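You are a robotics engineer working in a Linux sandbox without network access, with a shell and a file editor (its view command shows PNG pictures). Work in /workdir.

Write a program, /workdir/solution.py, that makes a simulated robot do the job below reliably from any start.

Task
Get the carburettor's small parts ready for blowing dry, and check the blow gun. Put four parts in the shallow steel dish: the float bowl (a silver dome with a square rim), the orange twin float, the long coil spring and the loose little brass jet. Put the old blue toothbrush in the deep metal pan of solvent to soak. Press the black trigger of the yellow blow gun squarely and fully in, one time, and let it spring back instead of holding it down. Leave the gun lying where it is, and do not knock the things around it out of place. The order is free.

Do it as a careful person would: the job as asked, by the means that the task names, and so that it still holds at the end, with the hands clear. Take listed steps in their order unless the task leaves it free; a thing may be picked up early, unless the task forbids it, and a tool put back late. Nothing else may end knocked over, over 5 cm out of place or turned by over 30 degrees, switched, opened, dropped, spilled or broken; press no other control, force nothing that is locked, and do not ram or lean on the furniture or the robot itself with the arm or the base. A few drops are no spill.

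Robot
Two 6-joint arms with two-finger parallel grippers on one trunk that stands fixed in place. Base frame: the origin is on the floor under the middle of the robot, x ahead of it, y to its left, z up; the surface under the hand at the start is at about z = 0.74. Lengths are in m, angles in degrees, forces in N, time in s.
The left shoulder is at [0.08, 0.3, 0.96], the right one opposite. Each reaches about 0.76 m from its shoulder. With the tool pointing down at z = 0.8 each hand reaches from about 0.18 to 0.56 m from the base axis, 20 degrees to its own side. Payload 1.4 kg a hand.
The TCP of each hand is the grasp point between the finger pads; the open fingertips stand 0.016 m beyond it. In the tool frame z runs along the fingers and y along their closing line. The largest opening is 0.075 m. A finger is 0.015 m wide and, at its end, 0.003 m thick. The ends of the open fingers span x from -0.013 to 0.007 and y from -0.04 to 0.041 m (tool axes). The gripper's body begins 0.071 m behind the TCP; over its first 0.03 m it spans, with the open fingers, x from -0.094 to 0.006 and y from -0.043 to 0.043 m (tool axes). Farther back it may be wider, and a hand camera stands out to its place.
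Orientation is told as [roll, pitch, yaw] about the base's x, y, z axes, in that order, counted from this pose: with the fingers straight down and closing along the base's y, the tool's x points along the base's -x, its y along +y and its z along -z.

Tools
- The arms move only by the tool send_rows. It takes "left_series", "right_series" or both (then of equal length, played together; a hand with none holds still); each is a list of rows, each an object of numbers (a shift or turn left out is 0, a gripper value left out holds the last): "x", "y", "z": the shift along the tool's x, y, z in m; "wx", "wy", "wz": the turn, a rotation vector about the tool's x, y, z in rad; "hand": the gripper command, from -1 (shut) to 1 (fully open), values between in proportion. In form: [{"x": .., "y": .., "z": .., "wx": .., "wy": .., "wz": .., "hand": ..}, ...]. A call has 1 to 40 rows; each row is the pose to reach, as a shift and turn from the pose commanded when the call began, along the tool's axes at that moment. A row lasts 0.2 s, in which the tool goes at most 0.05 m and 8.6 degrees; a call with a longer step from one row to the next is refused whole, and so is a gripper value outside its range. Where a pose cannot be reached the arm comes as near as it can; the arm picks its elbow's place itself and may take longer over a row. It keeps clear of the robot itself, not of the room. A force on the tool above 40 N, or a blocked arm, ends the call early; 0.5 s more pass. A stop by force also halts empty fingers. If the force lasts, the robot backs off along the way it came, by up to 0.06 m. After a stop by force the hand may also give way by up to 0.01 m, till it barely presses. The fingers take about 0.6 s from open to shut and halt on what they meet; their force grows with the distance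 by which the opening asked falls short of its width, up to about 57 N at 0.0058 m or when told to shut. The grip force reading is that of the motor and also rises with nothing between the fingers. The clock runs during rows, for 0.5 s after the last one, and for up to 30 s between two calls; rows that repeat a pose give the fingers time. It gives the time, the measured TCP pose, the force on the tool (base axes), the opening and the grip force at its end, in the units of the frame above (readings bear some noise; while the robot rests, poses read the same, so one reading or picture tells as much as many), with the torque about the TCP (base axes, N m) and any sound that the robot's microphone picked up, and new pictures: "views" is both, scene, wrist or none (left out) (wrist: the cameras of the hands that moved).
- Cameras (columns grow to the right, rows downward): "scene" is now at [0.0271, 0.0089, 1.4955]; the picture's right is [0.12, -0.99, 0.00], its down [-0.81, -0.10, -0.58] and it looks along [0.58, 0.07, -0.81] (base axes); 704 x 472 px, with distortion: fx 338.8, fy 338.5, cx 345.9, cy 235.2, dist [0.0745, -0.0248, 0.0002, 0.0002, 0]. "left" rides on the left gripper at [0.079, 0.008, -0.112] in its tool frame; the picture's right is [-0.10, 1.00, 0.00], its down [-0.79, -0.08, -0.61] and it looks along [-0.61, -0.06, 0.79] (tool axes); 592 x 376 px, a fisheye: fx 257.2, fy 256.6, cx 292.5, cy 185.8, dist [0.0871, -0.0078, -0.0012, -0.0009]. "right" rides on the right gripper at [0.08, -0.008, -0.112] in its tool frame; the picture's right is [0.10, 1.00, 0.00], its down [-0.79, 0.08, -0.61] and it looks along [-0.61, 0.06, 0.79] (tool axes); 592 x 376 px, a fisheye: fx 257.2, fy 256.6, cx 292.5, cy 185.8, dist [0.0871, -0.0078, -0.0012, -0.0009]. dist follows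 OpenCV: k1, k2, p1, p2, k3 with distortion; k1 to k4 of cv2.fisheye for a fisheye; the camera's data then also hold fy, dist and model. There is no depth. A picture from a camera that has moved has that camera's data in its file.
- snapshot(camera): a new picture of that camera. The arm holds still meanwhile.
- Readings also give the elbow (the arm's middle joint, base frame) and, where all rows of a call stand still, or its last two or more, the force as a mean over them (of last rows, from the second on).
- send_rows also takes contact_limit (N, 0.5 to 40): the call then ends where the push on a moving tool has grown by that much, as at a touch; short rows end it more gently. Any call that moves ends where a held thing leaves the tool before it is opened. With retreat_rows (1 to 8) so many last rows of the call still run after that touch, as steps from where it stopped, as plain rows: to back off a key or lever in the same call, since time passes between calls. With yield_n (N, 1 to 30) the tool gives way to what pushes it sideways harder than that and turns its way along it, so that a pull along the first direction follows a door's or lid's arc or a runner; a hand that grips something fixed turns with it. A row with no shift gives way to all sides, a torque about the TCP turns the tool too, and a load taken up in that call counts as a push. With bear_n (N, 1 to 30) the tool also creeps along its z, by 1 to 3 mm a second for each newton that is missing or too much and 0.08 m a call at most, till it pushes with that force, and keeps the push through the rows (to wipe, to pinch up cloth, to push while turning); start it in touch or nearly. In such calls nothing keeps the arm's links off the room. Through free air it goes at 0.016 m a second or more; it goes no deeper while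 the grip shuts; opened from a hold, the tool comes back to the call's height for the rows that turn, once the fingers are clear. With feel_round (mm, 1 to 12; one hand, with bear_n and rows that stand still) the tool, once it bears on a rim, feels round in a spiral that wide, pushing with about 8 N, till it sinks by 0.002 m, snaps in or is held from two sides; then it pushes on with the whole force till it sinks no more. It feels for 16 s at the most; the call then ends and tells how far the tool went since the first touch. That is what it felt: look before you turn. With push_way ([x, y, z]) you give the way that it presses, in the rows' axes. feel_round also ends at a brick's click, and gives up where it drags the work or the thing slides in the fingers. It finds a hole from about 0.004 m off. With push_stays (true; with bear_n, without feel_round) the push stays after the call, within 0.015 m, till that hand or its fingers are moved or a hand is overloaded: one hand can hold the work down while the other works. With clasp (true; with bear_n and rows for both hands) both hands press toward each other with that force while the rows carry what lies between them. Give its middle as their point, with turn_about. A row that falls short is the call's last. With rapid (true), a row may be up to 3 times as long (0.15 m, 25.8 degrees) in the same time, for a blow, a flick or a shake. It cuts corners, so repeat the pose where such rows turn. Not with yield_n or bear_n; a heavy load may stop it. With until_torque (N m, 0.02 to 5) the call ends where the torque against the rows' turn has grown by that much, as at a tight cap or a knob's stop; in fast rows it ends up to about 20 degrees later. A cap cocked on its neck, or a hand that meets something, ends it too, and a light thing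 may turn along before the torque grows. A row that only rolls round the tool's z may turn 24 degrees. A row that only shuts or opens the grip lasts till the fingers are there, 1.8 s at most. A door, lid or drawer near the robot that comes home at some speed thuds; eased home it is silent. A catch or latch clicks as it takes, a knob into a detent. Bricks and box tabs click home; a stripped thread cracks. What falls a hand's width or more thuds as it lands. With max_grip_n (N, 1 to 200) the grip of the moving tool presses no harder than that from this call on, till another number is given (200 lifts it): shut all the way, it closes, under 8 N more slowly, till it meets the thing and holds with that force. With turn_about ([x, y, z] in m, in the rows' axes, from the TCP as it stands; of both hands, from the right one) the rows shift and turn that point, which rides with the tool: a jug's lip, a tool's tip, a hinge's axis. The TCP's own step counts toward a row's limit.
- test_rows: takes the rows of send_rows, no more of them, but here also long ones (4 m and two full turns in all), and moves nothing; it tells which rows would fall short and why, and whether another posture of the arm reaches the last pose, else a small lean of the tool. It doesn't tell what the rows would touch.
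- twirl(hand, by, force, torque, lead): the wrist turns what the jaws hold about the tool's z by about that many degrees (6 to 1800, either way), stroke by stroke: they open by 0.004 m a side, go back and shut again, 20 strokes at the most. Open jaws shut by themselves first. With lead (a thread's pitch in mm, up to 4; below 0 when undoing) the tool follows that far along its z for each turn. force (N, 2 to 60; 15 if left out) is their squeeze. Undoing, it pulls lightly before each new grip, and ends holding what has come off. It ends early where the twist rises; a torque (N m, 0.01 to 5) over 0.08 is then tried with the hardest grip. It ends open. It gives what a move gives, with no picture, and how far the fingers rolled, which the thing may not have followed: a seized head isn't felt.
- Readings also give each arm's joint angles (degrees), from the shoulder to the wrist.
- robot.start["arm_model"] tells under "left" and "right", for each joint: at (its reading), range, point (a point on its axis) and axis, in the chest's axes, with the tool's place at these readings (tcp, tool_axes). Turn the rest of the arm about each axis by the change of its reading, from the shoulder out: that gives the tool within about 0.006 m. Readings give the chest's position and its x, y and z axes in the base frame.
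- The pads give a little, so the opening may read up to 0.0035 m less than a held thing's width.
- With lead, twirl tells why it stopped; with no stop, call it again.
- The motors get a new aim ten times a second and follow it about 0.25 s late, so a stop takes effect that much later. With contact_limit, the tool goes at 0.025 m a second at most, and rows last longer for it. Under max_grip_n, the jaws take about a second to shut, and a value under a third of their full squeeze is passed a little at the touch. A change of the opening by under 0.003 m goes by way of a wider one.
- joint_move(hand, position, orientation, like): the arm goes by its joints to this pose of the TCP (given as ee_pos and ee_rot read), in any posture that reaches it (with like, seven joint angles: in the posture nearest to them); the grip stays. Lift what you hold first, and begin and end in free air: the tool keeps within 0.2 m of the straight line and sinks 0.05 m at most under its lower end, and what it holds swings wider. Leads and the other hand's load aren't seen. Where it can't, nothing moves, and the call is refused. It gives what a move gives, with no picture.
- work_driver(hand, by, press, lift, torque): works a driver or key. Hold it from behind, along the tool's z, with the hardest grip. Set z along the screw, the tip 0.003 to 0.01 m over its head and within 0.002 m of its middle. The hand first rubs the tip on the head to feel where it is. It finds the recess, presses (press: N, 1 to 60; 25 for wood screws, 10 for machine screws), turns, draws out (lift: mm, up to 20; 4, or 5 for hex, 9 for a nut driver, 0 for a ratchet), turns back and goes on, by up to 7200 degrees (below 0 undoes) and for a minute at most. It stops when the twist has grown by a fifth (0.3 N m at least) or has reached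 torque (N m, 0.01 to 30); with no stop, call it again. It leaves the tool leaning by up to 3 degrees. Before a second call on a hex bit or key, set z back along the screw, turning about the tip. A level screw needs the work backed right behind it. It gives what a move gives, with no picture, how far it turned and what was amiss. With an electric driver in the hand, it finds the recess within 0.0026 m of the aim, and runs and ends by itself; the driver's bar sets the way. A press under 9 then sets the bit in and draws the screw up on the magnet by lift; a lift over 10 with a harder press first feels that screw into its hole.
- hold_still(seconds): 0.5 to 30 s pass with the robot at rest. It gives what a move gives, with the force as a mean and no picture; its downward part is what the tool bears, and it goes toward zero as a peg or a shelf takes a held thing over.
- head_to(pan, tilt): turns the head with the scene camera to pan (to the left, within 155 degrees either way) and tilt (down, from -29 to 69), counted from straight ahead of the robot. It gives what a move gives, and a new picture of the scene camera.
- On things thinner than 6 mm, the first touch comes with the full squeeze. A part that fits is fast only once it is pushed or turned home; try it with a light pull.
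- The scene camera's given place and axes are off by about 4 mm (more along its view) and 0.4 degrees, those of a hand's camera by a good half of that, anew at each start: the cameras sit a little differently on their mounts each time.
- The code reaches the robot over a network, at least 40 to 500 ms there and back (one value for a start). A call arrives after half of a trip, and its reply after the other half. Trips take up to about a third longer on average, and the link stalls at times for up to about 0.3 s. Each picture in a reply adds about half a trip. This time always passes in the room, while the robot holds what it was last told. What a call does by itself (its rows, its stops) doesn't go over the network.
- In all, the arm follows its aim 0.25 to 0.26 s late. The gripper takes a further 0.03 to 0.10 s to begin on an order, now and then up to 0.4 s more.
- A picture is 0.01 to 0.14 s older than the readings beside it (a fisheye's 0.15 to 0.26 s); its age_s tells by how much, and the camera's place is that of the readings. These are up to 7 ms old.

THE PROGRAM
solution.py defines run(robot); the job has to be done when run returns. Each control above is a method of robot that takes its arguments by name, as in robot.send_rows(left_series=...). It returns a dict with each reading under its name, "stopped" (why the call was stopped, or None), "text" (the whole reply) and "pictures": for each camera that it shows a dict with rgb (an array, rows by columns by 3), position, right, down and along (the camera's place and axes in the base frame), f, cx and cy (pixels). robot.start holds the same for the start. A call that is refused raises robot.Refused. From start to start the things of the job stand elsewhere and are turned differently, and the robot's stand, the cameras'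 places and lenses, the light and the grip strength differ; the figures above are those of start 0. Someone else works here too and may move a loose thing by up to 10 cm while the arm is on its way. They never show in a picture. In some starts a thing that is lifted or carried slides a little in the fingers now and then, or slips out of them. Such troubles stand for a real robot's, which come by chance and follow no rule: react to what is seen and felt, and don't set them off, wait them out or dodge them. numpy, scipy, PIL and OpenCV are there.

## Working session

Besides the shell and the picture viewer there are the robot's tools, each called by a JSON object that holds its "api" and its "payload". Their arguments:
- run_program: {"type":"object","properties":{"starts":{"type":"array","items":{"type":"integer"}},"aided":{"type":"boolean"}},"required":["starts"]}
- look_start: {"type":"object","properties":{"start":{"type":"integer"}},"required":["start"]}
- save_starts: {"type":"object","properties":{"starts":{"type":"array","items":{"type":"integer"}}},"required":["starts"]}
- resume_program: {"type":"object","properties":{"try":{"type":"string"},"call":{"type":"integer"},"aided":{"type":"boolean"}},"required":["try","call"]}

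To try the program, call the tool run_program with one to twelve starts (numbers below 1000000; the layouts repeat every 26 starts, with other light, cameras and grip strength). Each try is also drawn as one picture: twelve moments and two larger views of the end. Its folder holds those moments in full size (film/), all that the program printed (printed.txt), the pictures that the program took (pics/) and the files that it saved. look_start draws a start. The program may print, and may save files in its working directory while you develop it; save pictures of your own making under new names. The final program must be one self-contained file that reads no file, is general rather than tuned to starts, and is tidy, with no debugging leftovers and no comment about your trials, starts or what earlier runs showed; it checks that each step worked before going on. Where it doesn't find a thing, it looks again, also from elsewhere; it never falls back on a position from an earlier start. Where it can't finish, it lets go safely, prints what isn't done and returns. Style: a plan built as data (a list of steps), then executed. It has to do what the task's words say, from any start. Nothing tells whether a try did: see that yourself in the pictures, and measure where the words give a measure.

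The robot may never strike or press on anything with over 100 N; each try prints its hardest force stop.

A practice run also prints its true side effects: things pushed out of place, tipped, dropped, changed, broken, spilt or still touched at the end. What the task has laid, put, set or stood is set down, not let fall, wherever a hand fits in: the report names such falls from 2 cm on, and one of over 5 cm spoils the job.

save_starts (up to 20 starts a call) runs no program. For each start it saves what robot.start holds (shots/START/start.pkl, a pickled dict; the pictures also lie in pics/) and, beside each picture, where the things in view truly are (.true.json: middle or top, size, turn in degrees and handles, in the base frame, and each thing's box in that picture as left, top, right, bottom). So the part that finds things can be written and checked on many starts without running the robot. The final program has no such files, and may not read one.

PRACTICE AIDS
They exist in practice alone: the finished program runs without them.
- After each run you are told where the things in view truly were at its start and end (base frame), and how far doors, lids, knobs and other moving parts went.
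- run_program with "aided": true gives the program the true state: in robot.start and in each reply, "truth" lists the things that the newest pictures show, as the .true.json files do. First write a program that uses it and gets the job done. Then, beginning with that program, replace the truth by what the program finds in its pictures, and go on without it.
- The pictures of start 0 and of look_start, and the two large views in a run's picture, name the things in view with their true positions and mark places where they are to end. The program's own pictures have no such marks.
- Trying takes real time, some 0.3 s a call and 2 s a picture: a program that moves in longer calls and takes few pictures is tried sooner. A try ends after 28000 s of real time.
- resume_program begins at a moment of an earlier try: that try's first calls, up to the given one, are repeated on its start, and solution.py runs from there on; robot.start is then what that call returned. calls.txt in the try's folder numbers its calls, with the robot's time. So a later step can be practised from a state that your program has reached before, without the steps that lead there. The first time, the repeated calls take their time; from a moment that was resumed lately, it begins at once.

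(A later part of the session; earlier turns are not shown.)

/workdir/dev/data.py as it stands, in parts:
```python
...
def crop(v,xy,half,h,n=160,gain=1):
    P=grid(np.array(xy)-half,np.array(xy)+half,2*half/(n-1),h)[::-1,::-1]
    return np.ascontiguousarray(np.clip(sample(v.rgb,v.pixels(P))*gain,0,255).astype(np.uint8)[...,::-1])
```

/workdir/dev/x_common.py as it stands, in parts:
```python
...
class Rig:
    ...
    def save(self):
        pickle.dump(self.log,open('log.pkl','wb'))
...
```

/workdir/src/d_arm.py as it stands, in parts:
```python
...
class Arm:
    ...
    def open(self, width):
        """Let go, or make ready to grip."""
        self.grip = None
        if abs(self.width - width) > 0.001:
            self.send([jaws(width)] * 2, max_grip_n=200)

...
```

```bash
cd /workdir && awk '{print substr($0,1,220)}' runs/033_start188/calls.txt | sed -n 40,110p; ls runs/033_start188/pics | head -60; ls runs/033_start188/film
```

```text
40 126.0 s snapshot
41 131.6 s send_rows
42 134.1 s send_rows
43 135.4 s hold_still
44 135.8 s snapshot
45 146.0 s send_rows
46 147.3 s hold_still
47 147.7 s snapshot
48 153.0 s send_rows
49 154.9 s send_rows
50 156.2 s hold_still
51 156.6 s snapshot
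52 161.7 s send_rows
53 163.4 s send_rows
54 164.8 s send_rows
55 166.3 s send_rows
56 169.2 s send_rows
57 171.2 s send_rows
58 180.2 s send_rows
59 181.5 s send_rows
60 182.8 s hold_still
61 183.2 s snapshot
62 184.6 s snapshot
63 188.7 s send_rows
64 190.4 s send_rows
65 191.8 s send_rows
66 193.5 s send_rows
67 197.8 s send_rows
68 205.7 s send_rows
69 206.0 s snapshot
70 211.7 s send_rows
71 213.0 s hold_still
72 213.4 s snapshot
73 218.6 s send_rows
74 219.9 s hold_still
75 220.3 s snapshot
76 224.8 s send_rows
77 226.2 s send_rows
78 227.7 s send_rows
79 230.8 s send_rows
80 232.8 s send_rows
81 241.7 s send_rows
82 243.1 s hold_still
83 243.4 s snapshot
84 246.4 s send_rows
85 247.8 s send_rows
86 249.3 s send_rows
87 250.8 s send_rows
88 253.1 s send_rows
89 259.1 s send_rows
90 260.6 s send_rows
91 262.0 s hold_still
92 262.3 s snapshot
93 271.8 s send_rows
94 273.1 s hold_still
95 273.5 s snapshot
96 276.2 s send_rows
97 278.1 s send_rows
98 279.4 s hold_still
99 279.8 s snapshot
100 283.1 s send_rows
101 284.6 s send_rows
102 286.1 s send_rows
103 287.5 s send_rows
104 290.8 s send_rows
105 292.9 s send_rows
106 301.9 s send_rows
107 303.1 s send_rows
108 304.5 s hold_still
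109 304.8 s snapshot
110 308.1 s send_rows
000_left.json
000_left.png
000_right.json
000_right.png
000_scene.json
000_scene.png
004_scene.json
004_scene.png
005_scene.json
005_scene.png
009_left.json
009_left.png
015_right.json
015_right.png
021_left.json
021_left.png
025_left.json
025_left.png
037_left.json
037_left.png
042_left.json
042_left.png
054_scene.json
054_scene.png
059_left.json
059_left.png
063_left.json
063_left.png
068_left.json
068_left.png
080_left.json
080_left.png
081_scene.json
081_scene.png
089_scene.json
089_scene.png
092_right.json
092_right.png
096_right.json
096_right.png
106_right.json
106_right.png
116_right.json
116_right.png
120_right.json
120_right.png
124_right.json
124_right.png
136_right.json
136_right.png
146_right.json
146_right.png
149_right.json
149_right.png
154_right.json
154_right.png
165_right.json
165_right.png
175_right.json
175_right.png
00_0s.png
01_28s.png
02_49s.png
03_77s.png
04_112s.png
05_134s.png
06_180s.png
07_206s.png
08_259s.png
09_320s.png
10_379s.png
11_454s.png
```

```bash
cd /workdir && sed -n 26,42p runs/033_start188/calls.txt && python3 -c "
from PIL import Image
d='runs/033_start188/'
fs=['film/02_49s.png','film/04_112s.png','pics/054_scene.png','pics/037_left.png','pics/042_left.png','pics/059_left.png']
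W=Image.new('RGB',(1500,760))
for i,f in enumerate(fs):
    im=Image.open(d+f).convert('RGB')
    if i<3:
        w,h=im.size
        im=im.crop((int(w*.25),int(h*.2),int(w*.6),int(h*.6)))
    W.paste(im.resize((500,380)),((i%3)*500,(i//3)*380))
W.save('tmp/s188.png')"
```

```text
26 89.3 s hold_still
27 89.7 s snapshot
28 94.7 s send_rows
29 96.5 s send_rows
30 97.9 s hold_still
31 98.3 s snapshot
32 104.6 s send_rows
33 106.0 s send_rows
34 107.5 s send_rows
35 109.2 s send_rows
36 112.3 s send_rows
37 114.7 s send_rows
38 120.6 s hold_still
39 125.7 s send_rows
40 126.0 s snapshot
41 131.6 s send_rows
42 134.1 s send_rows
```

View /workdir/tmp/s188.png

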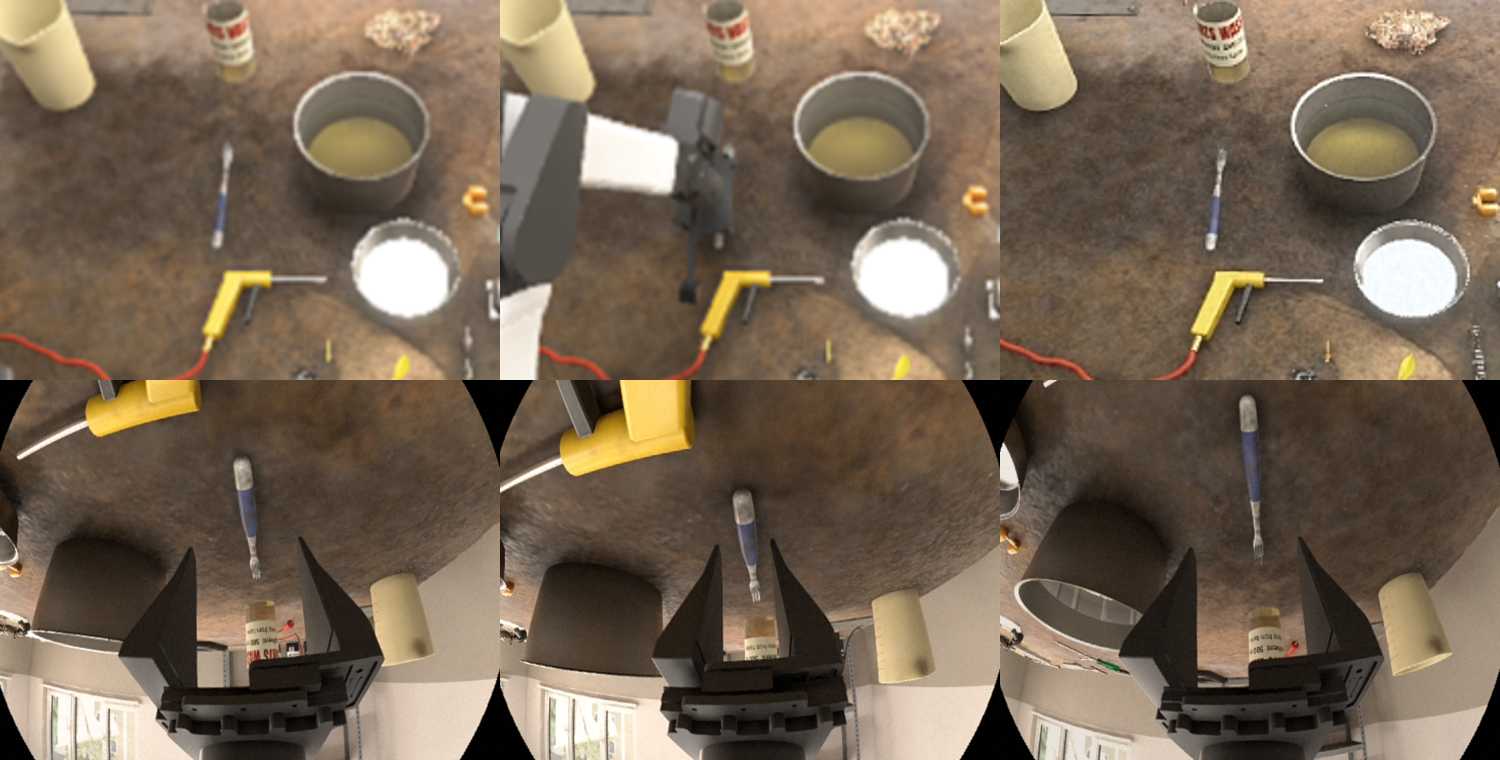

